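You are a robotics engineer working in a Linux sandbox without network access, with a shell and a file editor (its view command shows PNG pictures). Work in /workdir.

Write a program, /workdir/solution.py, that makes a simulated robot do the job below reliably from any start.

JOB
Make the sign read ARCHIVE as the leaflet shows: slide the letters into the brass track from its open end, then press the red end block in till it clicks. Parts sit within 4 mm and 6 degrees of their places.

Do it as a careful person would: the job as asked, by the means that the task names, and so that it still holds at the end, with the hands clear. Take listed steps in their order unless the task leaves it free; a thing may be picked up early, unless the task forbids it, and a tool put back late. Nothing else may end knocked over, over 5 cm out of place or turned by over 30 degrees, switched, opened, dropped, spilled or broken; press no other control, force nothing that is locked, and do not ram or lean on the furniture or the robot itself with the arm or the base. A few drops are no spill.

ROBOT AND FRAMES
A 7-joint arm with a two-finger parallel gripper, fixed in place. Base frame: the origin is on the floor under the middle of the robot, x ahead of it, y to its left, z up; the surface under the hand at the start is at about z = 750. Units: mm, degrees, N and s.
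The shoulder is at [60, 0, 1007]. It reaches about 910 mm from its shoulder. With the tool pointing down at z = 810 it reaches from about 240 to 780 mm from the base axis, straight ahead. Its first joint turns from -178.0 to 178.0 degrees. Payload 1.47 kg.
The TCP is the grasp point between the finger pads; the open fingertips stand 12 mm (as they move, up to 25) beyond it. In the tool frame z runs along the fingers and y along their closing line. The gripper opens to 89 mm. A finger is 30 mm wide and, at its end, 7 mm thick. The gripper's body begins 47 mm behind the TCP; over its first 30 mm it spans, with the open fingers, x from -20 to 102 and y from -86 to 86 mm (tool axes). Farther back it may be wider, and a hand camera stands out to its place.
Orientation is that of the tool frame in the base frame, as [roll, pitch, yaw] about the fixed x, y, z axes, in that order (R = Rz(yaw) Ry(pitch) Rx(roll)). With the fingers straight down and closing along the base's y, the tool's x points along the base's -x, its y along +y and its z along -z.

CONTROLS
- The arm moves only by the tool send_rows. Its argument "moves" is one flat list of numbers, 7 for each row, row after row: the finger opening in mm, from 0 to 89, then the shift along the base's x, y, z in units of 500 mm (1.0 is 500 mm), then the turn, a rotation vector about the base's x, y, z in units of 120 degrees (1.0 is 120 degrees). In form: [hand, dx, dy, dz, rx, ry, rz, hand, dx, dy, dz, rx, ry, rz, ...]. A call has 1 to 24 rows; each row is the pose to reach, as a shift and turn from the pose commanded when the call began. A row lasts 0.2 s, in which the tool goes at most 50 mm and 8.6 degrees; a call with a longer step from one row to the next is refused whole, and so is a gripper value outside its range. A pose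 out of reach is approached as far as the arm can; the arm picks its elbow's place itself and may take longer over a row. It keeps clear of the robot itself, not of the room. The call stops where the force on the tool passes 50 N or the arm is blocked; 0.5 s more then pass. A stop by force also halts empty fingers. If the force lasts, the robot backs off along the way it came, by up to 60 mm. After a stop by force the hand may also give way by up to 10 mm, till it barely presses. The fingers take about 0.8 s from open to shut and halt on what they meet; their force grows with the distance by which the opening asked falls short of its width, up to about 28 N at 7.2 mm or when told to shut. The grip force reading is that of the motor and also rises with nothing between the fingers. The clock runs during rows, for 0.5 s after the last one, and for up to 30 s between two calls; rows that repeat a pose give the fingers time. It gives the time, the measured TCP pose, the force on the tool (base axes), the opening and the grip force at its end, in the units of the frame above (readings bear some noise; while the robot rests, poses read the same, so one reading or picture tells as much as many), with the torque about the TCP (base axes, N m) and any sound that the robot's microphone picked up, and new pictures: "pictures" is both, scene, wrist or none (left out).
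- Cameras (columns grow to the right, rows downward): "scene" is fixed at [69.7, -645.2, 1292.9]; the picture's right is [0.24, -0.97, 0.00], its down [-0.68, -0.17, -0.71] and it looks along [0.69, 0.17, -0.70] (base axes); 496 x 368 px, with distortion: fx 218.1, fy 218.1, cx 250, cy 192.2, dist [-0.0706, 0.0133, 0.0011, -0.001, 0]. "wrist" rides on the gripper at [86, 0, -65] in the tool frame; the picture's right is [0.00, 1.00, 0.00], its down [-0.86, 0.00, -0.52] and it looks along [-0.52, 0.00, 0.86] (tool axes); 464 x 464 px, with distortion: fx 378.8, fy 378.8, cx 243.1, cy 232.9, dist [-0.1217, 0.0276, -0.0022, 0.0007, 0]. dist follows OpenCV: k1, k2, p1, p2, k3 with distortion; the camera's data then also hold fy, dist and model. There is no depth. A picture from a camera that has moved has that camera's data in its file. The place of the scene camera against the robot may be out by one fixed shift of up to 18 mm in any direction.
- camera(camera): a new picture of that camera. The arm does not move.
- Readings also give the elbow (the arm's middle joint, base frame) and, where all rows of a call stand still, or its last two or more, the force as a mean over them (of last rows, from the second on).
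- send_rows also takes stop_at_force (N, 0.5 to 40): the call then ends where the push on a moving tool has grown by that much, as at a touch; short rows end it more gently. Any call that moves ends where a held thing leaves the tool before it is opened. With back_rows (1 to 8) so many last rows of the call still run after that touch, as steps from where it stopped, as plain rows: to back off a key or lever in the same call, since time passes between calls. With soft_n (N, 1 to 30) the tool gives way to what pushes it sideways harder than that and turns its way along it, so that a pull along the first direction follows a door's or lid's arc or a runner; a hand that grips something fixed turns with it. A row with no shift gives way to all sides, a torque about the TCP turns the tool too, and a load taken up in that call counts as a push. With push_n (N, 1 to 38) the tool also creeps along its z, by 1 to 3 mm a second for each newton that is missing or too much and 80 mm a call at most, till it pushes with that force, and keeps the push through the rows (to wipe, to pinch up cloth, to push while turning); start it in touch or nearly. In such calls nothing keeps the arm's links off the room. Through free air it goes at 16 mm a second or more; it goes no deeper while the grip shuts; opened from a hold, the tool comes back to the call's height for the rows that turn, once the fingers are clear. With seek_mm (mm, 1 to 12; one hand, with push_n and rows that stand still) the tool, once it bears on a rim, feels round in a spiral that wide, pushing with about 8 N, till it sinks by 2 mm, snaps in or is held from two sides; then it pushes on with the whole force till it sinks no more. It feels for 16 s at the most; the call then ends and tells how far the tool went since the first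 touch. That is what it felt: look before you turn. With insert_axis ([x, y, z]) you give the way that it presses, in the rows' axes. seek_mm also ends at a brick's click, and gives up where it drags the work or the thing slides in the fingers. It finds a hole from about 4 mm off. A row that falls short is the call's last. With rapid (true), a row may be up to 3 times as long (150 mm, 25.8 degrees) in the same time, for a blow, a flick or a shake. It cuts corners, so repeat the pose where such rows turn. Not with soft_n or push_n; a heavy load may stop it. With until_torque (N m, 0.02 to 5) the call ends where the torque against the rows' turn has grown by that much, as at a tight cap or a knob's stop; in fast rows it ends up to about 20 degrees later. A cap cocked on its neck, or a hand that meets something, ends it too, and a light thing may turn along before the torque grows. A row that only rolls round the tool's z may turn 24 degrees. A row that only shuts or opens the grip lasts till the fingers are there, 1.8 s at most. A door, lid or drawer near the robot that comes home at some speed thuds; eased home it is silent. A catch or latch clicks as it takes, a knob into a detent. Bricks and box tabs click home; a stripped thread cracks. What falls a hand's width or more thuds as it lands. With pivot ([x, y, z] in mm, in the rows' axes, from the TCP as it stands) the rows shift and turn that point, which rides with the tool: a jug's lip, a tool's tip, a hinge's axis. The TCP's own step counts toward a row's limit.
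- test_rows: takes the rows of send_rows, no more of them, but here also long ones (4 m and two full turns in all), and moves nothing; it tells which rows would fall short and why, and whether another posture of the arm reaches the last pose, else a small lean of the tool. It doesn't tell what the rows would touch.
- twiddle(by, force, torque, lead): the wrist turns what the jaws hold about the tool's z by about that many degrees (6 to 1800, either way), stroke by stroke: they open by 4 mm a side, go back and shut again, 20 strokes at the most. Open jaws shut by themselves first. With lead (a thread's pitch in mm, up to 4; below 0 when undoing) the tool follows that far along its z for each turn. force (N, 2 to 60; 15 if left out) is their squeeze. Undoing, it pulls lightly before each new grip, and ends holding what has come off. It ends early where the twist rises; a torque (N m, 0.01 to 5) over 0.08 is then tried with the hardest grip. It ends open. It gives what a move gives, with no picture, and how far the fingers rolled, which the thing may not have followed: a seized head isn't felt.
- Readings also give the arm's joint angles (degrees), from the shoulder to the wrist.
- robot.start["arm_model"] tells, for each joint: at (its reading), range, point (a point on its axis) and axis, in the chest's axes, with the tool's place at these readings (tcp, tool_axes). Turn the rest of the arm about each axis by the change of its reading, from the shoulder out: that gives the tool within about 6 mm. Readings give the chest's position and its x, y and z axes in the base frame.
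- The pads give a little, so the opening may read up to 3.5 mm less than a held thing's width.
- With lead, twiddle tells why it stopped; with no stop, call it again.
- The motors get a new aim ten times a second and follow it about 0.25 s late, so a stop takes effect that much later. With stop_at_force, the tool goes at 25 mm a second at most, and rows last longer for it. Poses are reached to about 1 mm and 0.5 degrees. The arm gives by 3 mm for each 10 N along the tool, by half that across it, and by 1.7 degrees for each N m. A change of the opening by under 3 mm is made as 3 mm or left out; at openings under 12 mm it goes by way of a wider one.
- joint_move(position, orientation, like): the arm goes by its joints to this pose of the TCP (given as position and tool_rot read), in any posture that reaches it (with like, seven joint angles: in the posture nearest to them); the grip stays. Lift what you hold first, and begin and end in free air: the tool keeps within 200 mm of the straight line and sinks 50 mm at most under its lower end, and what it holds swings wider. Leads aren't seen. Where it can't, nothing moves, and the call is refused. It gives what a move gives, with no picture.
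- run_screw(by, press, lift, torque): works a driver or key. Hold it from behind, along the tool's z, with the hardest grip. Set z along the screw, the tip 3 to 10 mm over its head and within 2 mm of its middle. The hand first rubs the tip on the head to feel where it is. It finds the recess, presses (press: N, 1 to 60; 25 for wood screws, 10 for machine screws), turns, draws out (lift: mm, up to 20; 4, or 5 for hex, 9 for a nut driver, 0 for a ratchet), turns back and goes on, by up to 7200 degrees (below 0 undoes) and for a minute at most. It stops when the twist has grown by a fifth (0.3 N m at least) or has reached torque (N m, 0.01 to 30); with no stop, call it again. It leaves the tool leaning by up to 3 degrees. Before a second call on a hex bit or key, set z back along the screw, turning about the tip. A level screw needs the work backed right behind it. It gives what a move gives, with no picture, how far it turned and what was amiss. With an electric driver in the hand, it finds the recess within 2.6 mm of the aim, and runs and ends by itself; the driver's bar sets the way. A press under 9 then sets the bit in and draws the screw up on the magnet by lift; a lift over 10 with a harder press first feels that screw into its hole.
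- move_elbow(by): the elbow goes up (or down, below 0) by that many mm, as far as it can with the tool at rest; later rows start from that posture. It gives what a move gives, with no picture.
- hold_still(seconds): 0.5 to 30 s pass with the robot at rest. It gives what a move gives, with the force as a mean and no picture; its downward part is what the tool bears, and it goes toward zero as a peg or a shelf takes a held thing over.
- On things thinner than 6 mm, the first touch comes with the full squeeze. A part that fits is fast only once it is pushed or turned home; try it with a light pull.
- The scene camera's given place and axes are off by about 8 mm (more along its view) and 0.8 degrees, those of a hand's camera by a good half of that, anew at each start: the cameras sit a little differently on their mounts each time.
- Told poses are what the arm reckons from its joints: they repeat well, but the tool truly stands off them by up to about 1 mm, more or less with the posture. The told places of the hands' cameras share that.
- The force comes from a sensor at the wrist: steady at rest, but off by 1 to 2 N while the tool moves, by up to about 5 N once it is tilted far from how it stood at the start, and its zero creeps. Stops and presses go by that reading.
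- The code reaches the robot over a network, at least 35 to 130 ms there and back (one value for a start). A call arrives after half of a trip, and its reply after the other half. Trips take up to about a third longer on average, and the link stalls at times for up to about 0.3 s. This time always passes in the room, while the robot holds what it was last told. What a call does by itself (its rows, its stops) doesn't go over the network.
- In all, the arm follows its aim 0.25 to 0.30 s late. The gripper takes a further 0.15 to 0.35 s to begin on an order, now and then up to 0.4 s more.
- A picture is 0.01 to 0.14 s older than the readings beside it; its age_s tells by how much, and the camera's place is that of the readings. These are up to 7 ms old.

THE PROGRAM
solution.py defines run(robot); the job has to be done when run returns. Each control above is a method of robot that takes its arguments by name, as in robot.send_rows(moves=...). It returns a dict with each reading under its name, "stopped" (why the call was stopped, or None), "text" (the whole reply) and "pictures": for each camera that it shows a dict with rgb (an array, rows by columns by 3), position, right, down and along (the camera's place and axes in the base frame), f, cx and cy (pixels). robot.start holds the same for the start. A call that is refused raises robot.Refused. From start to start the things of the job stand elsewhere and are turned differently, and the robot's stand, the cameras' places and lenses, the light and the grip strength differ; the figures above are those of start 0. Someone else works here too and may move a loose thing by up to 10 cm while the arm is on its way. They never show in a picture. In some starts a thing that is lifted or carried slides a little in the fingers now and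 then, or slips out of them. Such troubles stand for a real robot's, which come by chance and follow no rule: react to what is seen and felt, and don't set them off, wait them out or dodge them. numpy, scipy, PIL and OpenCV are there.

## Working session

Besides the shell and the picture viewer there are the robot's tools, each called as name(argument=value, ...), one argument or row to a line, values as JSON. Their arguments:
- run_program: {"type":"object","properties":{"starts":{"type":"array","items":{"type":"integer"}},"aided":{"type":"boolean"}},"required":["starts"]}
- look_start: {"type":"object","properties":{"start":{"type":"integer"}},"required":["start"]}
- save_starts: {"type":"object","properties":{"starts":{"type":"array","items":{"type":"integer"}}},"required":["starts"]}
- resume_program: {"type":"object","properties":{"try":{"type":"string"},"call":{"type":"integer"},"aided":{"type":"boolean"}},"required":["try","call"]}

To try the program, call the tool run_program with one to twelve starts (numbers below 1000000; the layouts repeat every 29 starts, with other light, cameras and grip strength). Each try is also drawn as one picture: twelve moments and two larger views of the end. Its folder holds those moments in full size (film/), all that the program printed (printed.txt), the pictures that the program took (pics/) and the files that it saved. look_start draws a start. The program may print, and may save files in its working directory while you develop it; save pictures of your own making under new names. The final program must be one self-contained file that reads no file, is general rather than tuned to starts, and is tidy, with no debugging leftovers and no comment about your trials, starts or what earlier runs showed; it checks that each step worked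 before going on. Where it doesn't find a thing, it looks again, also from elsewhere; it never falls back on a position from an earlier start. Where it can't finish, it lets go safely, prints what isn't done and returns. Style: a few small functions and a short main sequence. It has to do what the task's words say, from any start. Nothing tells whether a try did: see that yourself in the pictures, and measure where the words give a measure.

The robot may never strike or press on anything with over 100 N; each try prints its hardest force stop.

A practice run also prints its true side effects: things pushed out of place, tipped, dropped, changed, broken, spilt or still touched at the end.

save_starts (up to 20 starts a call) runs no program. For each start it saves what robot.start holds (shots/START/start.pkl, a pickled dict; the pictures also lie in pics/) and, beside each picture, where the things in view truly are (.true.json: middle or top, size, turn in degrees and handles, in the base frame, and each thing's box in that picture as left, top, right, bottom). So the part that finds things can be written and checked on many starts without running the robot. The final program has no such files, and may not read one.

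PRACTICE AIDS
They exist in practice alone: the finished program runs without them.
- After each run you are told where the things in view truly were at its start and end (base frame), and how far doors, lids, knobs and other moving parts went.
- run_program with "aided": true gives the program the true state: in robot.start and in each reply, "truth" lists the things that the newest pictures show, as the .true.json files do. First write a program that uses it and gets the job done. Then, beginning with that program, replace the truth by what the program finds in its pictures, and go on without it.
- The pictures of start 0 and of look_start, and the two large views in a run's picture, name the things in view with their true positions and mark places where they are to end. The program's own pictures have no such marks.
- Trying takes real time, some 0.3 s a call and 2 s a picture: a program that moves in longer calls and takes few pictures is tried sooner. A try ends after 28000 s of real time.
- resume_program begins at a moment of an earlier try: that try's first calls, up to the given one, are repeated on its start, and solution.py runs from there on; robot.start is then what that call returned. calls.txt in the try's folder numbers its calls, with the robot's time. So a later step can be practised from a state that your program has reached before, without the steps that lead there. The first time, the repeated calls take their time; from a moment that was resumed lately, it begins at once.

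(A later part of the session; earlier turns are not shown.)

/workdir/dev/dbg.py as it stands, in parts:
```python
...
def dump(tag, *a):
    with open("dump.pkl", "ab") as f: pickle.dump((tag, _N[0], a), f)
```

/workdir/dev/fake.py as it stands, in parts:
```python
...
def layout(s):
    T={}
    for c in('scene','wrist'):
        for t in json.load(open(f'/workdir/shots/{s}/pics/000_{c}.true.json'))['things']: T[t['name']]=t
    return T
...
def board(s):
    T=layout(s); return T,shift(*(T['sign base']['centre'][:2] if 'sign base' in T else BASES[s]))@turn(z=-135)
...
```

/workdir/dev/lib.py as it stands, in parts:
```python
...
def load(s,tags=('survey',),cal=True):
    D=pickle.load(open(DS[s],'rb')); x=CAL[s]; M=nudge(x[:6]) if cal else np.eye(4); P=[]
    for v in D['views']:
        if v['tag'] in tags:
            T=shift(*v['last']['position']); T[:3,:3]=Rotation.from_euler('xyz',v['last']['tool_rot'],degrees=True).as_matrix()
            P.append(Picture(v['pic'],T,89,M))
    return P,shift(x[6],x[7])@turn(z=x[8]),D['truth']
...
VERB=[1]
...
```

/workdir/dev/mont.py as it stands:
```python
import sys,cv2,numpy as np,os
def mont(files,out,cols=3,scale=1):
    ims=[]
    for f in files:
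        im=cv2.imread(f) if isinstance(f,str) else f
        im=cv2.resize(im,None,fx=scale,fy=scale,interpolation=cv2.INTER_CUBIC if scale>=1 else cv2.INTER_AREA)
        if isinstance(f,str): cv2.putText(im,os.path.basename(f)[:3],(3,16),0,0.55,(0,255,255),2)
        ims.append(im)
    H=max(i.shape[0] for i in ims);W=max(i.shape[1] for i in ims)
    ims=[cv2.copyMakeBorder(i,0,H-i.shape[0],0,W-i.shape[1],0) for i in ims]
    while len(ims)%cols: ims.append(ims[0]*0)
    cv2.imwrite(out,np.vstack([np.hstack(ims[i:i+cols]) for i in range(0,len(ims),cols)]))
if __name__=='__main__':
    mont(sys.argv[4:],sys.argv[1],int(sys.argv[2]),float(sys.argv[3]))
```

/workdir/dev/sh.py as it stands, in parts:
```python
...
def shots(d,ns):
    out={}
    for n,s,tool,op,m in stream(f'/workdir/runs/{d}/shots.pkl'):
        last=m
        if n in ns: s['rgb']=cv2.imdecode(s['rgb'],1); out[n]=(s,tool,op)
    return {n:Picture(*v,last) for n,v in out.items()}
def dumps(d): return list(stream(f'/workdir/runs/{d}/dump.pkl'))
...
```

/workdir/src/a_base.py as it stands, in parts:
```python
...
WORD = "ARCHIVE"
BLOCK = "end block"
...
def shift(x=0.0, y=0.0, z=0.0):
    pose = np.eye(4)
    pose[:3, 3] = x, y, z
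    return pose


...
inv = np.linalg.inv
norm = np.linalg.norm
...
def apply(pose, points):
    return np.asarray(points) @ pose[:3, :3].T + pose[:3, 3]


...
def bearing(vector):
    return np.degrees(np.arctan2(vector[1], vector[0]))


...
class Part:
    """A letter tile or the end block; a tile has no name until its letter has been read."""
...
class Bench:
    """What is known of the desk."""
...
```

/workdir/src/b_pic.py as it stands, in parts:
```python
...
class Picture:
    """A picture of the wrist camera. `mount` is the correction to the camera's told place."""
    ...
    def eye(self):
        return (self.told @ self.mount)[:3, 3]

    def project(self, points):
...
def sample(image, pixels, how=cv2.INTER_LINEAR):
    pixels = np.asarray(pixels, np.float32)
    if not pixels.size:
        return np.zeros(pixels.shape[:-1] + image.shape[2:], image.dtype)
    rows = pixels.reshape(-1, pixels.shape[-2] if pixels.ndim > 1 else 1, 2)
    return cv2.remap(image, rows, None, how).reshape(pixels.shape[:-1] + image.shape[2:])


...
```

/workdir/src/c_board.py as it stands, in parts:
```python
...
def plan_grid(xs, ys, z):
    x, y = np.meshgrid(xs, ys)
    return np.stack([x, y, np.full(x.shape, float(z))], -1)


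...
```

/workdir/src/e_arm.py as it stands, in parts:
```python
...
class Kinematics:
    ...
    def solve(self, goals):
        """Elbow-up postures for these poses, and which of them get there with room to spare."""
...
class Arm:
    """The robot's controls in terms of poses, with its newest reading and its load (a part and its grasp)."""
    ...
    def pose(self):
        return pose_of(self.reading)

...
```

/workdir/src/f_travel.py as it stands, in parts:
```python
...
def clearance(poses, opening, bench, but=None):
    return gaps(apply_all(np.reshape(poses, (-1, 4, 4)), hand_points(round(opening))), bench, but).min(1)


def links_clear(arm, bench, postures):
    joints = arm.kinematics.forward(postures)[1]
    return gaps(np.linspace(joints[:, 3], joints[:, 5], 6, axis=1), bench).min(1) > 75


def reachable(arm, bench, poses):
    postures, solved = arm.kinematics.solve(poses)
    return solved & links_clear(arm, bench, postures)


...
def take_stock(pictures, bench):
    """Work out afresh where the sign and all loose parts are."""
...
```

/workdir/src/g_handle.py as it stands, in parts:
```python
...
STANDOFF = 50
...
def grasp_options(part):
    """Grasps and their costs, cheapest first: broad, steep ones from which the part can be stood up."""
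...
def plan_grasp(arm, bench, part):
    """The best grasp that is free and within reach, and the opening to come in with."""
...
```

```bash
cd /workdir/dev; ls; cat lib.py dbg.py fake.py t14.py t15.py sum.sh sh.py; ls ../runs | tr '\n' ' '; ls ../shots | tr '\n' ' '
```

```text
cal.pkl
collect.py
dbg.py
fake.py
g1.py
g2.py
g3.py
g4.py
geo.py
glyphs.pkl
kin.py
lib.py
mont.py
mot.py
sh.py
sum.sh
t1.py
t10.py
t11.py
t12.py
t13.py
t14.py
t15.py
t2.py
t3.py
t4.py
t5.py
t6.py
t7.py
t8.py
t9.py
vm.py
x1.py
x2.py
x3.py
x4.py
import pickle,glob,sys,time
for f in sorted(glob.glob('/workdir/src/[a-y]_*.py')): exec(compile(open(f).read(),f,'exec'))
np.set_printoptions(suppress=True,linewidth=200,precision=2)
from mont import mont
DS={int(p.split('start')[1].split('/')[0]):p for p in sorted(glob.glob('/workdir/runs/00[56]_start*/views.pkl'))}
CAL=pickle.load(open('/workdir/dev/cal.pkl','rb'))
def load(s,tags=('survey',),cal=True):
    D=pickle.load(open(DS[s],'rb')); x=CAL[s]; M=nudge(x[:6]) if cal else np.eye(4); P=[]
    for v in D['views']:
        if v['tag'] in tags:
            T=shift(*v['last']['position']); T[:3,:3]=Rotation.from_euler('xyz',v['last']['tool_rot'],degrees=True).as_matrix()
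            P.append(Picture(v['pic'],T,89,M))
    return P,shift(x[6],x[7])@turn(z=x[8]),D['truth']
def crop(pic,part,size=34,out=200,draw=True):
    c=pic.project(part.centre); r=size*379/norm(pic.eye-part.centre); k=out/2/r
    im=cv2.warpAffine(pic.rgb,np.array([[k,0,out/2-k*c[0]],[0,k,out/2-k*c[1]]]),(out,out),flags=cv2.INTER_CUBIC)[:,:,::-1].copy()
    P,_=part.edges(); P=apply(part.pose,P); P=P[pic.shows(P,[(part.pose,part.boxes)])]
    if draw:
        for p in (pic.project(P)-c)*k+out/2: cv2.circle(im,(int(round(p[0])),int(round(p[1]))),1,(255,0,0),-1)
    return im
VERB=[1]
def log(*a):
    if VERB[0]: print(*a)
def dump(*a): pass


import sys, pickle, os, time
np.set_printoptions(suppress=True, linewidth=250, precision=2)
_N = [0]
def log(*a):
    with open("log.txt", "a") as f: print(*a, file=f)
def brief(r):
    skip = ("t:", "position", "tool_rot", "contact_force", "ft_torque", "gripper_width", "finger_force", "joint angles", "elbow", "chest", "joints allow", "picture", "no picture")
    extra = [l for l in r["text"].split("\n") if l and not l.startswith(skip)]
    return f"t{r['t']} p{r['position']} r{r['tool_rot']} F{r['contact_force']} g{r['gripper_width']}/{r['finger_force']} {' | '.join(extra)}"
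def keep(reply, arm):
    shot = reply["pictures"]["wrist"]
    _N[0] += 1
    s = dict(shot); s["rgb"] = cv2.imencode(".png", shot["rgb"])[1]
    with open("shots.pkl", "ab") as f: pickle.dump((_N[0], s, arm.pose, arm.opening, arm.mount.copy()), f)
    log("pic", _N[0])
    if reply.get("truth"): dump("truth", reply["truth"])
def dump(tag, *a):
    with open("dump.pkl", "ab") as f: pickle.dump((tag, _N[0], a), f)
# kinematic dry run of pick/stand/pocket planning: fake.py seed n | fake.py true lo hi
exec(open('/workdir/dev/lib.py').read())
import json,collections
VERB[0]=0
class R: Refused=KeyError
class Fake(Arm):
    pose=posture=None; opening=89
    def __init__(s,st):
        r=R(); r.start=st; super().__init__(r); s.pose=pose_of(st); s.posture=np.array(st['joint angles']); s.notes=[]
    def move(s,goal,pace=0,**o):
        q,ok=s.kinematics.solve(goal)
        if not ok[0] and (q[0,3]<25 or norm((s.kinematics.forward(q)[0][0]-goal)[:3,3])>2 or abs(q[0,6])>174): s.notes.append('unreach')
        if abs(q[0]-s.posture).max()>60: s.notes.append('jump')
        s.pose,s.posture=goal,q[0]; return True
    def swing(s,goal,q): s.pose,s.posture=goal,q; return True
    def set_grip(s,o): s.grip=s.opening=o
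    def look(s): r=R(); r.tool=s.pose; return r
see_part=lambda a,b,p:p; see_hold=lambda a,pic,p,g:g; holds=lambda a,g:True; see_track=lambda *a:None
def touch_down(arm,d,f=3): arm.move(shift(z=-8)@arm.pose); return True
def find_pocket(arm,b,seated,*a): arm.move(seated)
CUR=[None]
def part_at(spot,pics,bench,block):
    p=CUR[0]; pose=p.pose
    if pose[2,2]>0.85: pose=shift(*pose[:2,3],DESK)@turn(z=bearing(pose[:,0]))
    return replace(p,pose=pose)
_ins=inspect
def inspect(a,b,p): CUR[0]=p; _ins(a,b,p)
def layout(s):
    T={}
    for c in('scene','wrist'):
        for t in json.load(open(f'/workdir/shots/{s}/pics/000_{c}.true.json'))['things']: T[t['name']]=t
    return T
BASES={4:(257,-511),9:(434,-476),14:(328,-441),17:(398,-370),19:(434,-405),21:(328,-476),24:(363,-511),26:(328,-441),28:(328,-441)}
FOLD=(shift(470,150)@turn(z=-7),(((-123,-130,DESK),(123,170,FOLDER_TOP)),))
def trial(s,B,part,others):
    arm=Fake(pickle.load(open(f'/workdir/shots/{s}/start.pkl','rb'))); b=Bench(B,B,clutter=[(B@FOLD[0],FOLD[1])])
    b.loose=[Part(B@shift(-110,97,762),31,'N'),Part(B@shift(135,97,762),22,'F')]+others
    b.placed=list(WORD if part.name==BLOCK else WORD[:WORD.index(part.name)])
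    if gaps(apply(part.pose,part.edges()[0])+[0,0,1.5],b).min()<-1: return None
    b.loose.append(part); n=0
    try:
        travel(arm,b,home_pose(b))
        for n in range(1,6):
            part=[p for p in b.loose if p.name==part.name][0]
            g=pick_up(arm,b,part); f=pocket_pose(arm,b,part,g)
            if f is None: stand_aside(arm,b,part,g)
            else:
                set_in_pocket(arm,b,part,g,f); travel(arm,b,pusher(arm,b,126,800)); return f'ok{n}'+''.join(set(arm.notes))
        return 'loop'
    except Trouble as e: return f'{n} {e}'
def rests(name): return (turn(),*lying_poses(name==BLOCK))
C=collections.Counter(); t0=time.time()
def report(s,B,p,k,res):
    if res is None: return
    C[res]+=1
    if len(res)>3: print(s,p.name,'rest',k,apply(inv(B),p.centre)[:2].round(),round(bearing(p.pose[:,0 if k!=1 else 1])),'r',round(norm(p.centre[:2]-[60,0])),res,flush=True)
def board(s):
    T=layout(s); return T,shift(*(T['sign base']['centre'][:2] if 'sign base' in T else BASES[s]))@turn(z=-135)
if sys.argv[1]=='true':
    for s in range(int(sys.argv[2]),int(sys.argv[3])):
        T,B=board(s)
        for n,t in T.items():
            name=BLOCK if n==BLOCK else n.split()[1].upper() if n.startswith('letter') else ''
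            if name not in [*WORD,BLOCK]: continue
            k=0 if t['tilt']<20 else 1 if t['tilt']==90 else 2
            for flip in (0,180)[:1+(k>0)]:
                p=Part(np.eye(4),WIDTH[name],name); z=750 if t['foot_top_z'][0]<755 else 762
                p.pose=shift(*t['centre'][:2],z)@turn(z=t['yaw']+flip)@grounded(p,rests(name)[k])
                report(s,B,p,k,trial(s,B,p,[]))
elif sys.argv[1].isdigit():
    rng=np.random.default_rng(int(sys.argv[1]))
    for i in range(int(sys.argv[2])):
        s=int(rng.integers(29)); T,B=board(s); name=rng.choice([*WORD,BLOCK,BLOCK,BLOCK]).item(); k=int(rng.choice([0,2] if name==BLOCK else [0,1,2]))
        p=Part(np.eye(4),WIDTH[name],name); c=apply(B,[rng.uniform(-340,340),rng.uniform(-200,140),0]); z=Bench(B,B).ground(c)
        p.pose=shift(*c[:2],z)@turn(z=rng.uniform(0,360))@grounded(p,rests(name)[k]@turn(z=180*int(rng.integers(2))))
        report(s,B,p,k,trial(s,B,p,[]))
if C: print(dict(C),round(time.time()-t0))
exec(open('lib.py').read())
class R: pass
out={}
for s in DS:
    if s not in CAL: continue
    pics,B,tr=load(s,('survey',)); r=R(); r.start=pickle.load(open(f'../shots/{s}/start.pkl','rb')); arm=Arm(r)
    b=Bench(B,B); b.clutter=find_clutter(pics,b); VERB[0]=0
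    c=[apply(inv(B)@p,corners(bx[0]))[::2,:2].round().astype(int).tolist() for p,bx in b.clutter]
    ps=[p for p in (part_at(sp,pics,b,True) for sp in likely_spots(pics,b,True)) if p]; VERB[0]=1
    print(s,c,[apply(inv(B),p.centre).round() for p in ps],end=' ')
    try: plan_grasp(arm,b,ps[0])
    except Exception as e: print(repr(e))
exec(open('lib.py').read())
ims=[]
for s,c in ((20,(314,70,758)),(13,(301,128,758))):
    pics,B,tr=load(s,('survey','block')); b=Bench(B,B); b.clutter=find_clutter(pics,b); VERB[0]=0
    p=part_at(apply(B,c),pics,b,True)
    for v in best_views(pics,p.centre,4):
        im=crop(v,p,70,280); c0=v.project(p.centre); k=140/(70*379/norm(v.eye-p.centre))
        X=apply(b.clutter[0][0],creases(b.clutter[0][1],5)[0]); X=X[X[:,2]>767]
        for q in (v.project(X)-c0)*k+140: cv2.circle(im,(int(q[0]),int(q[1])),1,(0,255,255),-1)
        ims.append(im)
mont(ims,'/tmp/a.png',4)
#!/bin/bash
# sum.sh runprefix : compact digest of logs
for d in /workdir/runs/$1*; do echo "== $(basename $d) picks $(grep -c ^GRASP $d/log.txt) seats $(grep -c ^SEAT $d/log.txt) refused $(grep -c ^REFUSED $d/log.txt) slid$(grep ^SLID $d/log.txt | awk '{printf " %s%s",$4,($3=="True"?"":"!")}') | put$(grep ^PUT $d/log.txt | tr -d '[]' | awk '{printf " %s",$4}') | $(grep ^PRESSED $d/log.txt | cut -c1-45) $(grep -o 'heard: [a-z, ]*' $d/log.txt | tr '\n' ' ')"; done
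# usage: sh.py rundir scale cols n...   -> /tmp/a.png with dumps overlaid
exec(open('/workdir/dev/lib.py').read())
def stream(f):
    with open(f,'rb') as h:
        while True:
            try: yield pickle.load(h)
            except EOFError: return
def shots(d,ns):
    out={}
    for n,s,tool,op,m in stream(f'/workdir/runs/{d}/shots.pkl'):
        last=m
        if n in ns: s['rgb']=cv2.imdecode(s['rgb'],1); out[n]=(s,tool,op)
    return {n:Picture(*v,last) for n,v in out.items()}
def dumps(d): return list(stream(f'/workdir/runs/{d}/dump.pkl'))
if sys.argv[0].endswith('sh.py'):
    d=sys.argv[1]; ns=[int(a) for a in sys.argv[4:]]; P=shots(d,ns); ims=[]
    for n in ns:
        im=P[n].rgb[:,:,::-1].copy()
        for tag,k,a in dumps(d):
            if k==n and tag in('pre','hold','slot'):
                p=Part(a[0],a[1],a[2]); X=apply(p.pose,p.edges()[0])
                for q in P[n].project(X[P[n].shows(X,[(p.pose,p.boxes)])]): cv2.circle(im,(int(round(q[0])),int(round(q[1]))),1,(255,0,0),-1)
        cv2.putText(im,str(n),(3,20),0,0.7,(0,255,255),2); ims.append(im)
    mont(ims,'/tmp/a.png',int(sys.argv[3]),float(sys.argv[2]))
002_start1 004_start0 005_start11 005_start13 006_start0 006_start12 006_start14 006_start17 006_start2 006_start20 006_start22 006_start23 006_start24 006_start26 006_start6 006_start9 007_start0 008_start0 009_start1 010_start0 010_start1 011_start14 011_start3 012_start3 013_start13 013_start14 013_start2 013_start20 013_start23 013_start6 0 1 10 11 12 13 14 15 16 17 18 19 2 20 21 22 23 24 25 26 27 28 3 4 5 6 7 8 9 
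```

```bash
cd /workdir/dev; cat > t16.py <<'E'
import sys; sys.argv=['x','none']
exec(open('fake.py').read())
for s in range(29):
    T,B=board(s)
    sh=apply(inv(B),[60,0,0])[:2]
    t=T.get(BLOCK)
    if t:
        c=apply(inv(B),[*t['centre'][:2],0])[:2]
        print(s,'sh',sh.round(),'block',c.round(),'yaw',(t['yaw']+135)%360,'tilt',t['tilt'],'r',round(norm(c-sh)),'az',round(bearing(c-sh)),end=' ')
    else: print(s,'sh',sh.round(),'no block',end=' ')
    far=max([(round(norm(np.array(t['centre'][:2])-[60,0])),n) for n,t in T.items() if n.startswith('letter') and n.split()[1].upper() in WORD],default=None)
    print(far,[ (n,apply(inv(B),[*t['centre'][:2],0])[:2].round().tolist(),(t['yaw']+135)%360) for n,t in T.items() if 'fold' in n])
print(json.dumps(layout(20),indent=None)[:3500])
E
python3 t16.py
```

```text
0 sh [ -23. -501.] block [180.  69.] yaw 249.0 tilt 102 r 605 az 70 (656, 'letter e tile') []
1 sh [ -22. -551.] block [270.  74.] yaw 184.0 tilt 102 r 689 az 65 (648, 'letter a tile') []
2 sh [-222. -501.] block [308. 111.] yaw 118.0 tilt 102 r 809 az 49 (743, 'letter r tile') []
3 sh [ -23. -501.] block [195.  95.] yaw 166.0 tilt 102 r 634 az 70 (631, 'letter a tile') []
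4 sh [-222. -501.] no block (751, 'letter h tile') []
5 sh [-122. -551.] block [252. 115.] yaw 173.0 tilt 102 r 763 az 61 (697, 'letter e tile') []
6 sh [-122. -551.] block [205. 129.] yaw 254.0 tilt 102 r 754 az 64 (721, 'letter r tile') []
7 sh [-222. -501.] no block (659, 'letter i tile') []
8 sh [ -72. -550.] block [150. 137.] yaw 209.0 tilt 99 r 722 az 72 (719, 'letter r tile') []
9 sh [ -72. -601.] block [206.  73.] yaw 169.0 tilt 102 r 729 az 68 (686, 'letter e tile') []
10 sh [ -23. -501.] block [210.  54.] yaw 2.0 tilt 102 r 602 az 67 (630, 'letter e tile') []
11 sh [-122. -600.] block [214. 127.] yaw 33.0 tilt 102 r 801 az 65 (753, 'letter h tile') []
12 sh [-122. -500.] block [257. 107.] yaw 260.0 tilt 102 r 716 az 58 (666, 'letter h tile') []
13 sh [-173. -501.] block [301. 128.] yaw 166.0 tilt 102 r 787 az 53 (703, 'letter h tile') []
14 sh [-122. -501.] block [306. 100.] yaw 225.0 tilt 0 r 738 az 55 (657, 'letter a tile') []
15 sh [ -23. -501.] block [235. 129.] yaw 79.0 tilt 102 r 681 az 68 (621, 'letter a tile') []
16 sh [ -72. -501.] block [169.  54.] yaw 92.0 tilt 102 r 605 az 67 (646, 'letter e tile') []
17 sh [ -23. -501.] block [260. 184.] yaw 43.0 tilt 102 r 741 az 68 (697, 'letter e tile') []
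18 sh [-222. -501.] block [297. 116.] yaw 63.0 tilt 102 r 806 az 50 (741, 'letter r tile') []
19 sh [ -22. -551.] block [216.  55.] yaw 274.0 tilt 102 r 651 az 69 (695, 'letter e tile') []
20 sh [ -72. -501.] block [315.  70.] yaw 150.0 tilt 102 r 689 az 56 (627, 'letter e tile') []
21 sh [-147. -526.] block [158. 112.] yaw 209.0 tilt 102 r 707 az 64 (664, 'letter a tile') []
22 sh [-223. -551.] no block (772, 'letter h tile') []
23 sh [-173. -601.] block [237. 141.] yaw 180.0 tilt 102 r 847 az 61 (782, 'letter h tile') []
24 sh [-147. -576.] block [111.  71.] yaw 91.0 tilt 102 r 697 az 68 (733, 'letter r tile') []
25 sh [ -22. -600.] block [222.  52.] yaw 6.0 tilt 102 r 697 az 70 (727, 'letter a tile') []
26 sh [-122. -501.] block [336.  54.] yaw 72.0 tilt 98 r 720 az 50 (636, 'letter e tile') []
27 sh [ -22. -600.] no block (710, 'letter e tile') []
28 sh [-122. -501.] block [274. 195.] yaw 177.0 tilt 102 r 802 az 60 (685, 'letter h tile') []
{"letter a tile": {"name": "letter a tile", "centre": [406.0, -455.0, 782.0], "size": [29.0, 18.0, 40.0], "yaw": -71.0, "tilt": 0, "foot_top_z": [762.0, 802.0], "box": [-9, 82, 22, 111]}, "letter r tile": {"name": "letter r tile", "centre": [137.0, -612.0, 763.0], "size": [26.0, 18.0, 40.0], "yaw": -125.0, "tilt": 90, "foot_top_z": [750.0, 776.0]}, "letter c tile": {"name": "letter c tile", "centre": [401.0, -227.0, 770.0], "size": [27.0, 18.0, 40.0], "yaw": 178.0, "tilt": 0, "foot_top_z": [750.0, 790.0], "box": [229, 68, 250, 106]}, "letter h tile": {"name": "letter h tile", "centre": [207.0, -593.0, 782.0], "size": [28.0, 18.0, 40.0], "yaw": -161.0, "tilt": 0, "foot_top_z": [762.0, 802.0]}, "letter i tile": {"name": "letter i tile", "centre": [378.0, -494.0, 782.0], "size": [15.0, 18.0, 40.0], "yaw": -41.0, "tilt": 0, "foot_top_z":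 [762.0, 802.0]}, "letter v tile": {"name": "letter v tile", "centre": [430.0, -198.0, 758.0], "size": [30.0, 18.0, 40.0], "yaw": -111.0, "tilt": 95, "foot_top_z": [747.0, 768.0], "box": [247, 90, 291, 142]}, "letter e tile": {"name": "letter e tile", "centre": [605.0, -310.0, 782.0], "size": [24.0, 18.0, 40.0], "yaw": -14.0, "tilt": 0, "foot_top_z": [762.0, 802.0], "box": [158, 256, 179, 296]}, "end block": {"name": "end block", "centre": [190.0, -677.0, 758.0], "size": [32.0, 18.0, 24.0], "yaw": 15.0, "tilt": 102, "foot_top_z": [747.0, 770.0]}, "letter n tile": {"name": "letter n tile", "centre": [509.0, -396.0, 782.0], "size": [31.0, 18.0, 40.0], "yaw": -135.0, "tilt": 0, "foot_top_z": [762.0, 802.0], "box": [53, 178, 99, 222]}, "sign base": {"name": "sign base", "centre": [363.0, -405.0, 785.0], "size": [229.0, 60.0, 44.0], "yaw": -135.0, "tilt": 0, "foot_top_z": [763.0, 807.0], "box": [-11, -22, 161, 161]}, "sign parts board": {"name": "sign parts board", "centre": [400.0, -442.0, 764.0], "size": [550.0, 220.0, 28.0], "yaw": -135.0, "tilt": 0, "foot_top_z": [750.0, 778.0], "box": [-10, -23, 292, 316]}, "index card": {"name": "index card", "centre": [728.0, -205.0, 751.0], "size": [127.0, 76.0, 2.0], "yaw": -132.0, "tilt": 0, "foot_top_z": [749.0, 753.0], "box": [203, 294, 307, 367]}}
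```

```bash
cd /workdir/dev; cat > t17.py <<'E'
# real survey data of full runs -> bench pickles
import sys; A=sys.argv[1:]; sys.argv=['x']
exec(open('sh.py').read())
VERB[0]=0
def bench_of(d):
    D=dumps(d); tag,k,(n,B,T,_)=[x for x in D if x[0]=='stock'][0]
    P=shots(d,range(k-n+1,k+1)); pics=list(P.values()); b=Bench(B,T); take_stock(pics,b); return pics,b
if __name__=='__main__' and A:
  for d in A:
    pics,b=bench_of(d); s=int(d.split('start')[1])
    pickle.dump((b.board,b.track,b.clutter,[(p.pose,p.width,p.name) for p in b.loose]),open(f'/tmp/bench{s}.pkl','wb'))
    print(s,[(p.name,apply(inv(b.board),p.centre).round().tolist()) for p in b.loose if p.name in(None,BLOCK)],[ (inv(b.board)@p.pose)[:3,2] for p in b.loose if p.name==BLOCK])
E
python3 t17.py 013_start6 013_start23 013_start20 013_start13 013_start2; python3 - <<'E'
import pickle
s=pickle.load(open('/workdir/shots/0/start.pkl','rb')); print(s['arm_model'])
E
```

```text
6 [('end block', [205.0, 130.0, 770.0]), (None, [-127.0, -100.0, 758.0])] [array([-0.94,  0.26, -0.2 ])]
23 [('end block', [237.0, 142.0, 769.0]), (None, [-59.0, 92.0, 782.0]), (None, [313.0, 13.0, 770.0])] [array([-0.01,  0.99, -0.16])]
20 [('end block', [314.0, 70.0, 758.0]), (None, [-194.0, -98.0, 758.0]), (None, [305.0, -13.0, 764.0])] [array([ 0.49,  0.85, -0.19])]
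13 [('end block', [300.0, 129.0, 757.0]), (None, [-153.0, -9.0, 782.0])] [array([-0.24, -0.95, -0.19])]
2 [('end block', [307.0, 111.0, 758.0]), (None, [13.0, 112.0, 782.0]), (None, [106.0, -95.0, 758.0]), (None, [332.0, -6.0, 771.0])] [array([ 0.87,  0.46, -0.18])]
{'at': [-40.66, -12.96, 4.92, 111.98, 1.14, 80.93, 143.79], 'range': [[-175.0, 175.0], [-116.0, 118.0], [-175.0, 175.0], [-3.0, 181.0], [-175.0, 175.0], [-95.0, 178.0], [-175.0, 175.0]], 'point': [[60.0, 0.0, 0.0], [60.0, 0.0, 0.0], [10.2, 42.8, 285.5], [51.8, 13.0, 297.3], [336.0, -191.9, 319.8], [336.0, -191.9, 319.8], [397.5, -236.6, 222.8]], 'axis': [[0.0, 0.0, 1.0], [0.6516, 0.7586, 0.0], [-0.1701, 0.1461, 0.9745], [0.5857, 0.8103, -0.0192], [0.7985, -0.5809, -0.1577], [0.5883, 0.8086, 0.0003], [0.0002, 0.0002, -1.0]], 'slides': [False, False, False, False, False, False, False], 'tcp': [397.5, -236.6, 73.0], 'tool_axes': [[-1.0, -0.0029, -0.0002], [-0.0029, 1.0, 0.0002], [0.0002, 0.0002, -1.0]]}
```

```bash
cd /workdir/dev; cat > t18.py <<'E'
exec(open('lib.py').read())
class R: pass
def get(s):
    B,T,cl,L=pickle.load(open(f'/tmp/bench{s}.pkl','rb')); b=Bench(B,T,[Part(*p) for p in L if p[2] in('N','F',BLOCK)],list(WORD),cl)
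    r=R(); r.start=pickle.load(open(f'../shots/{s}/start.pkl','rb')); return Arm(r),b,[p for p in b.loose if p.name==BLOCK][0]
if len(sys.argv)>1:
  for s in map(int,sys.argv[1:]):
    arm,b,p=get(s); O=grasp_options(p); print(s,len(O))
    tools=p.pose@np.array([g.tool for _,g in O]); span=np.array([g.span for _,g in O])
    q,ok=arm.kinematics.solve(tools); lc=links_clear(arm,b,q); ok2=reachable(arm,b,tools@shift(z=-STANDOFF))
    for sp in set(span):
        m=span==sp; cl=clearance(tools[m],sp,b,p)
        print(' span',sp,m.sum(),'solved',ok[m].sum(),'links',(ok&lc)[m].sum(),'standoff',(ok&lc&ok2)[m].sum(),'clear',(cl>1.5).sum(),'both',((ok&lc&ok2)[m]&(cl>1.5)).sum(),'maxJ4 of clear',q[m][cl>1.5][:,3].max() if (cl>1.5).any() else None)
    try: plan_grasp(arm,b,p)
    except Trouble as e: print(e)
E
python3 t18.py 6 23 20 13 2
```

```text
6 1107
 span 32 927 solved 0 links 0 standoff 0 clear 74 both 0 maxJ4 of clear 14.056330730376537
 span 24 180 solved 24 links 24 standoff 24 clear 47 both 1 maxJ4 of clear 74.39742246259992
GRASP end block 330 span 24 open 38 tool in part [-0.   -0.   -1.   -0.34 -0.94  0.    6.39 26.34 12.  ] lean [ 24.  23. 101.]
23 1111
 span 32 929 solved 81 links 81 standoff 52 clear 361 both 43 maxJ4 of clear 58.690535964152964
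 span 24 182 solved 0 links 0 standoff 0 clear 0 both 0 maxJ4 of clear None
GRASP end block 281 span 32 open 54 tool in part [-1.    0.    0.   -0.   -0.64  0.77  0.   21.4  -8.83] lean [ 41.  39. 101.]
20 1124
 span 32 942 solved 324 links 324 standoff 324 clear 0 both 0 maxJ4 of clear None
 span 24 182 solved 0 links 0 standoff 0 clear 20 both 0 maxJ4 of clear 32.21576913993651
no grasp is free and within reach
13 1127
 span 32 945 solved 117 links 117 standoff 117 clear 7 both 0 maxJ4 of clear 38.58980004189234
 span 24 182 solved 21 links 21 standoff 21 clear 72 both 4 maxJ4 of clear 44.45265130184939
GRASP end block 298 span 24 open 46 tool in part [-0.   -0.   -1.    0.34 -0.94  0.   -3.57 27.36 12.  ] lean [ 23.  23. 101.]
2 1126
 span 32 944 solved 282 links 282 standoff 282 clear 256 both 139 maxJ4 of clear 72.2617091844261
 span 24 182 solved 0 links 0 standoff 0 clear 0 both 0 maxJ4 of clear None
GRASP end block 271 span 32 open 54 tool in part [-1.    0.    0.   -0.   -0.77  0.64  0.   25.85 -1.86] lean [ 30.  29. 101.]
```

```bash
cd /workdir/dev; cat > t16.py <<'E'
import sys; sys.argv=['x','none']
exec(open('fake.py').read())
for s in (17,28,24,4):
    T=layout(s); print(s,{n:t['centre'][:2] for n,t in T.items()})
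E
python3 t16.py; ls ../runs/006_start17 ../runs/006_start24; ls ../runs/013_start2
```

```text
17 {'letter a tile': [471.0, -400.0], 'letter r tile': [204.0, -494.0], 'letter c tile': [292.0, -357.0], 'letter h tile': [154.0, -552.0], 'letter i tile': [440.0, -452.0], 'letter v tile': [521.0, -189.0], 'letter e tile': [712.0, -246.0], 'end block': [344.0, -684.0], 'index card': [764.0, -170.0], 'letter n tile': [545.0, -361.0]}
28 {'letter a tile': [462.0, -484.0], 'letter r tile': [229.0, -600.0], 'letter c tile': [349.0, -310.0], 'letter h tile': [137.0, -681.0], 'letter i tile': [382.0, -532.0], 'letter v tile': [419.0, -218.0], 'letter e tile': [518.0, -339.0], 'end block': [272.0, -773.0], 'index card': [693.0, -240.0], 'letter n tile': [474.0, -431.0]}
24 {'letter a tile': [460.0, -568.0], 'letter r tile': [112.0, -731.0], 'letter c tile': [364.0, -333.0], 'letter h tile': [185.0, -712.0], 'letter i tile': [357.0, -619.0], 'letter v tile': [435.0, -264.0], 'letter e tile': [601.0, -331.0], 'end block': [335.0, -640.0]}
4 {'letter a tile': [360.0, -600.0], 'letter r tile': [105.0, -620.0], 'letter c tile': [179.0, -462.0], 'letter h tile': [62.0, -751.0], 'letter v tile': [261.0, -373.0], 'letter e tile': [491.0, -433.0], 'index card': [622.0, -311.0]}
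../runs/006_start17:
calls.txt
film
film.png
pics
printed.txt
solution.py

../runs/006_start24:
calls.txt
film
film.png
pics
printed.txt
solution.py
calls.txt
dump.pkl
film
film.png
log.txt
pics
printed.txt
shots.pkl
solution.py
```

```bash
cd /workdir/dev; python3 - <<'E'
import cv2,json,numpy as np
ims=[]
for s in (17,28):
    im=cv2.imread(f'../shots/{s}/pics/000_scene.png')
    for t in json.load(open(f'../shots/{s}/pics/000_scene.true.json'))['things']:
        if t['name']=='end block':
            print(t); b=t.get('box')
            if b: cv2.rectangle(im,(b[0]-3,b[1]-3),(b[2]+3,b[3]+3),(0,255,255),1)
    ims.append(cv2.resize(im,None,fx=1.5,fy=1.5))
cv2.imwrite('/tmp/a.png',np.hstack(ims))
E
```

```text
{'name': 'end block', 'centre': [344.0, -684.0, 758.0], 'size': [32.0, 18.0, 24.0], 'yaw': -92.0, 'tilt': 102, 'foot_top_z': [747.0, 770.0], 'box': [296, 344, 308, 359]}
{'name': 'end block', 'centre': [272.0, -773.0, 758.0], 'size': [32.0, 18.0, 24.0], 'yaw': 42.0, 'tilt': 102, 'foot_top_z': [747.0, 770.0], 'box': [324, 294, 339, 309]}
```

View /tmp/a.png

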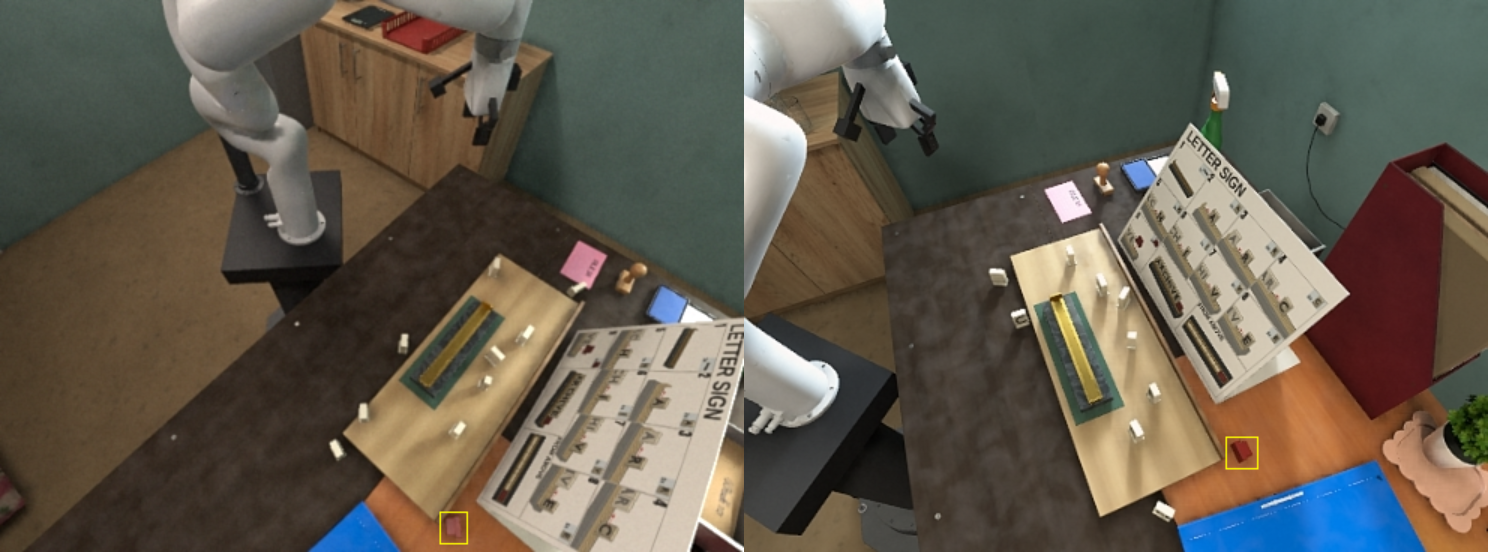

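```bash
cd /workdir/dev; cat > t19.py <<'E'
import sys; sys.argv=['x','none']
exec(open('fake.py').read())
ims=[]
names=set()
for s in range(29):
    T,B=board(s); names|=set(T)
    st=pickle.load(open(f'/workdir/shots/{s}/start.pkl','rb'))
    P=Picture(st['pictures']['scene'],shift(z=5000),89,np.eye(4))
    g=apply(B,plan_grid(np.arange(-420,521,3.2),np.arange(420,-1,-3.2),750))
    im=sample(P.rgb,P.project(g))[:,:,::-1].copy()
    for x in (-275,-200,200,275): cv2.line(im,(int((x+420)/3.2),60),(int((x+420)/3.2),90),(0,255,255),1)
    cv2.line(im,(0,int((420-162)/3.2)),(20,int((420-162)/3.2)),(0,255,255),1)
    cv2.putText(im,str(s),(3,15),0,0.5,(0,255,0),1); ims.append(im)
print(names)
mont(ims,'/tmp/a.png',5,1.0)
E
python3 t19.py
```

```text
{'end block', 'stationery drawer', 'letter i tile', 'index card', 'letter e tile', 'letter n tile', 'rubber stamp', 'letter h tile', 'sign parts board', 'letter a tile', 'letter v tile', 'letter f tile', 'sign leaflet', 'letter r tile', 'letter c tile', 'sign base'}
```

View /tmp/a.png

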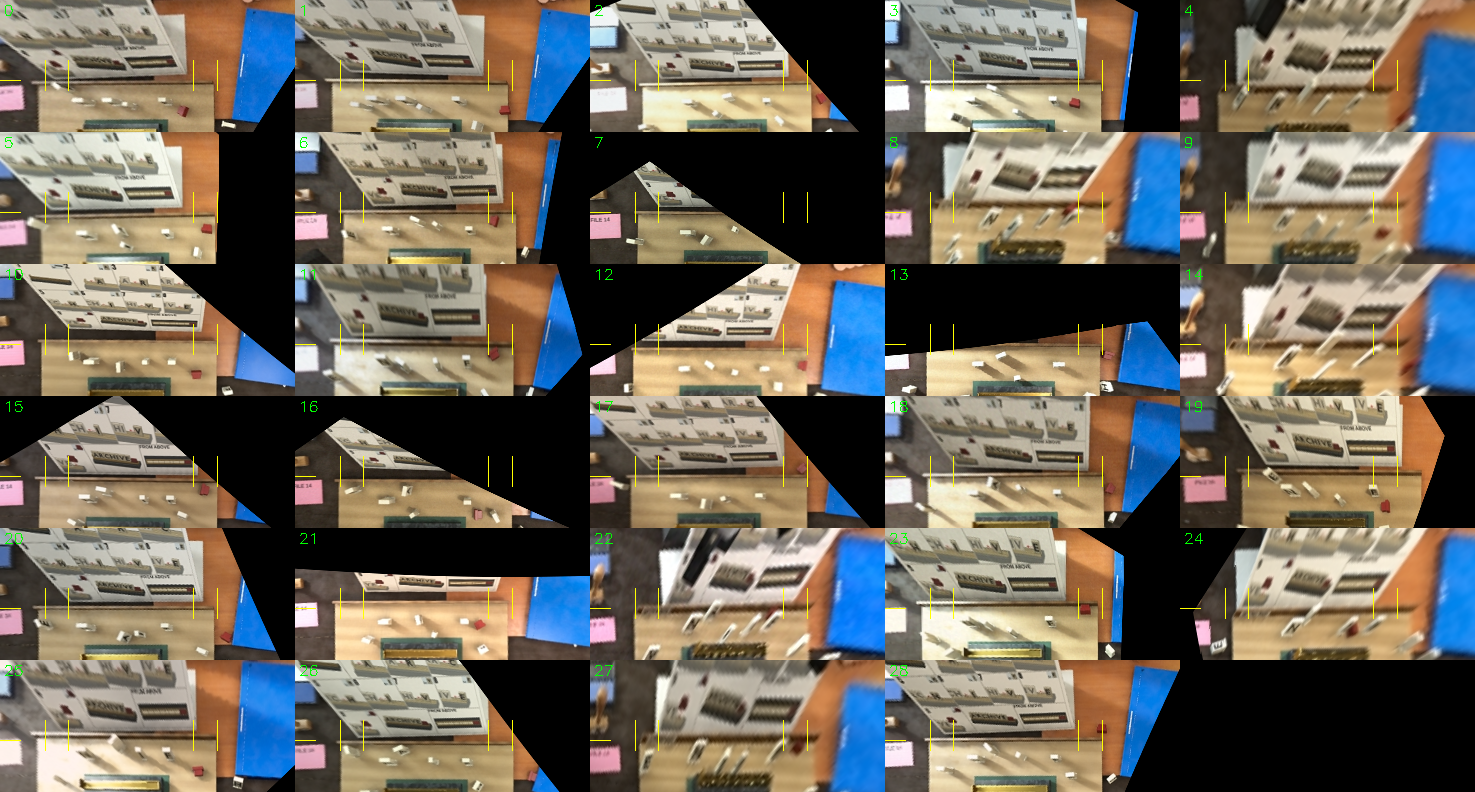

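```bash
cd /workdir/dev; cat > t16.py <<'E'
import sys; sys.argv=['x','none']
exec(open('fake.py').read())
for n in ('sign leaflet','rubber stamp','index card'):
  L=[]
  for s in range(29):
    T,B=board(s)
    if n in T: t=T[n]; L.append([s,*apply(inv(B),t['centre']).round(),t['yaw']+135]); last=t
  print(n,last['size'],last['tilt'],last['foot_top_z']); L=np.array(L); print(L if len(L)<8 else (L.min(0),L.max(0)))
E
python3 t16.py; grep -h -i "leaflet" ../runs/013*/printed.txt | head -3; python3 - <<'E'
import sys; sys.argv=['x']
exec(open('/workdir/dev/sh.py').read())
for d in ('013_start2','013_start6','013_start13','013_start14','013_start20','013_start23'):
    D=dumps(d); B=[a[1] for t,k,a in D if t=='stock'][0]; seen={}
    for t,k,a in D:
        if t=='truth':
            L=a[0] if isinstance(a[0],list) else a[0].get('things',a[0])
            for x in L: seen.setdefault(x['name'],x)
    print(d,[(n,apply(inv(B),x['centre']).round().tolist(),x['size'],x['yaw']+135) for n,x in seen.items() if n in('sign leaflet',)], [n for n in seen if not n.startswith(('letter','sign'))])
E
```

```text
sign leaflet [420.0, 193.0, 265.0] 0 [750.0, 1015.0]
[[  0. -27. 279. 883.   2.]
 [  1. -15. 285. 883.  -1.]
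 [ 27.  -8. 282. 883.  -2.]]
rubber stamp [62.0, 32.0, 78.0] 0 [750.0, 828.0]
[[  18. -409.  217.  789.    5.]
 [  22. -410.  216.  789.    5.]]
index card [127.0, 76.0, 2.0] 0 [749.0, 753.0]
[[   4. -400.  117.  751.    3.]
 [  17. -400.  117.  751.    3.]
 [  18. -400.  117.  751.    3.]
 [  20. -400.  117.  751.    3.]
 [  22. -401.  117.  751.    3.]
 [  26. -400.  116.  751.    3.]
 [  28. -400.  116.  751.    3.]]
013_start2 [('sign leaflet', [-8.0, 280.0, 883.0], [420.0, 193.0, 265.0], 0.0)] ['end block', 'index card', 'rubber stamp', 'ink pad', 'white-clipped folder', 'white-clipped folder cover', 'manila folder cover', 'navy folder', 'navy folder cover', 'pay envelope', 'card box']
013_start6 [('sign leaflet', [20.0, 285.0, 883.0], [420.0, 193.0, 265.0], 1.0)] ['end block', 'index card', 'rubber stamp', 'ink pad', 'white-clipped folder', 'white-clipped folder cover', 'manila folder cover', 'navy folder', 'navy folder cover', 'card box', 'magazine file', 'manila folder']
013_start13 [('sign leaflet', [-40.0, 291.0, 883.0], [420.0, 193.0, 265.0], 0.0)] ['end block', 'index card', 'rubber stamp', 'white-clipped folder', 'white-clipped folder cover', 'manila folder cover', 'navy folder', 'navy folder cover', 'ink pad', 'manila folder']
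013_start14 [('sign leaflet', [-1.0, 273.0, 883.0], [420.0, 193.0, 265.0], 0.0)] ['end block', 'index card', 'rubber stamp', 'ink pad', 'goods board', 'stationery drawer', 'white-clipped folder', 'white-clipped folder cover', 'manila folder cover', 'navy folder', 'navy folder cover', 'pay envelope', 'document envelope', 'card box', 'magazine file', 'binder parts board']
013_start20 [('sign leaflet', [29.0, 277.0, 883.0], [420.0, 193.0, 265.0], 0.0)] ['end block', 'index card', 'rubber stamp', 'ink pad', 'white-clipped folder', 'white-clipped folder cover', 'manila folder cover', 'navy folder', 'navy folder cover', 'pay envelope', 'card box', 'manila folder']
013_start23 [('sign leaflet', [-36.0, 273.0, 883.0], [420.0, 193.0, 265.0], 0.0)] ['end block', 'stationery drawer', 'index card', 'rubber stamp', 'ink pad', 'white-clipped folder', 'white-clipped folder cover', 'manila folder cover', 'navy folder', 'navy folder cover', 'manila folder']
```

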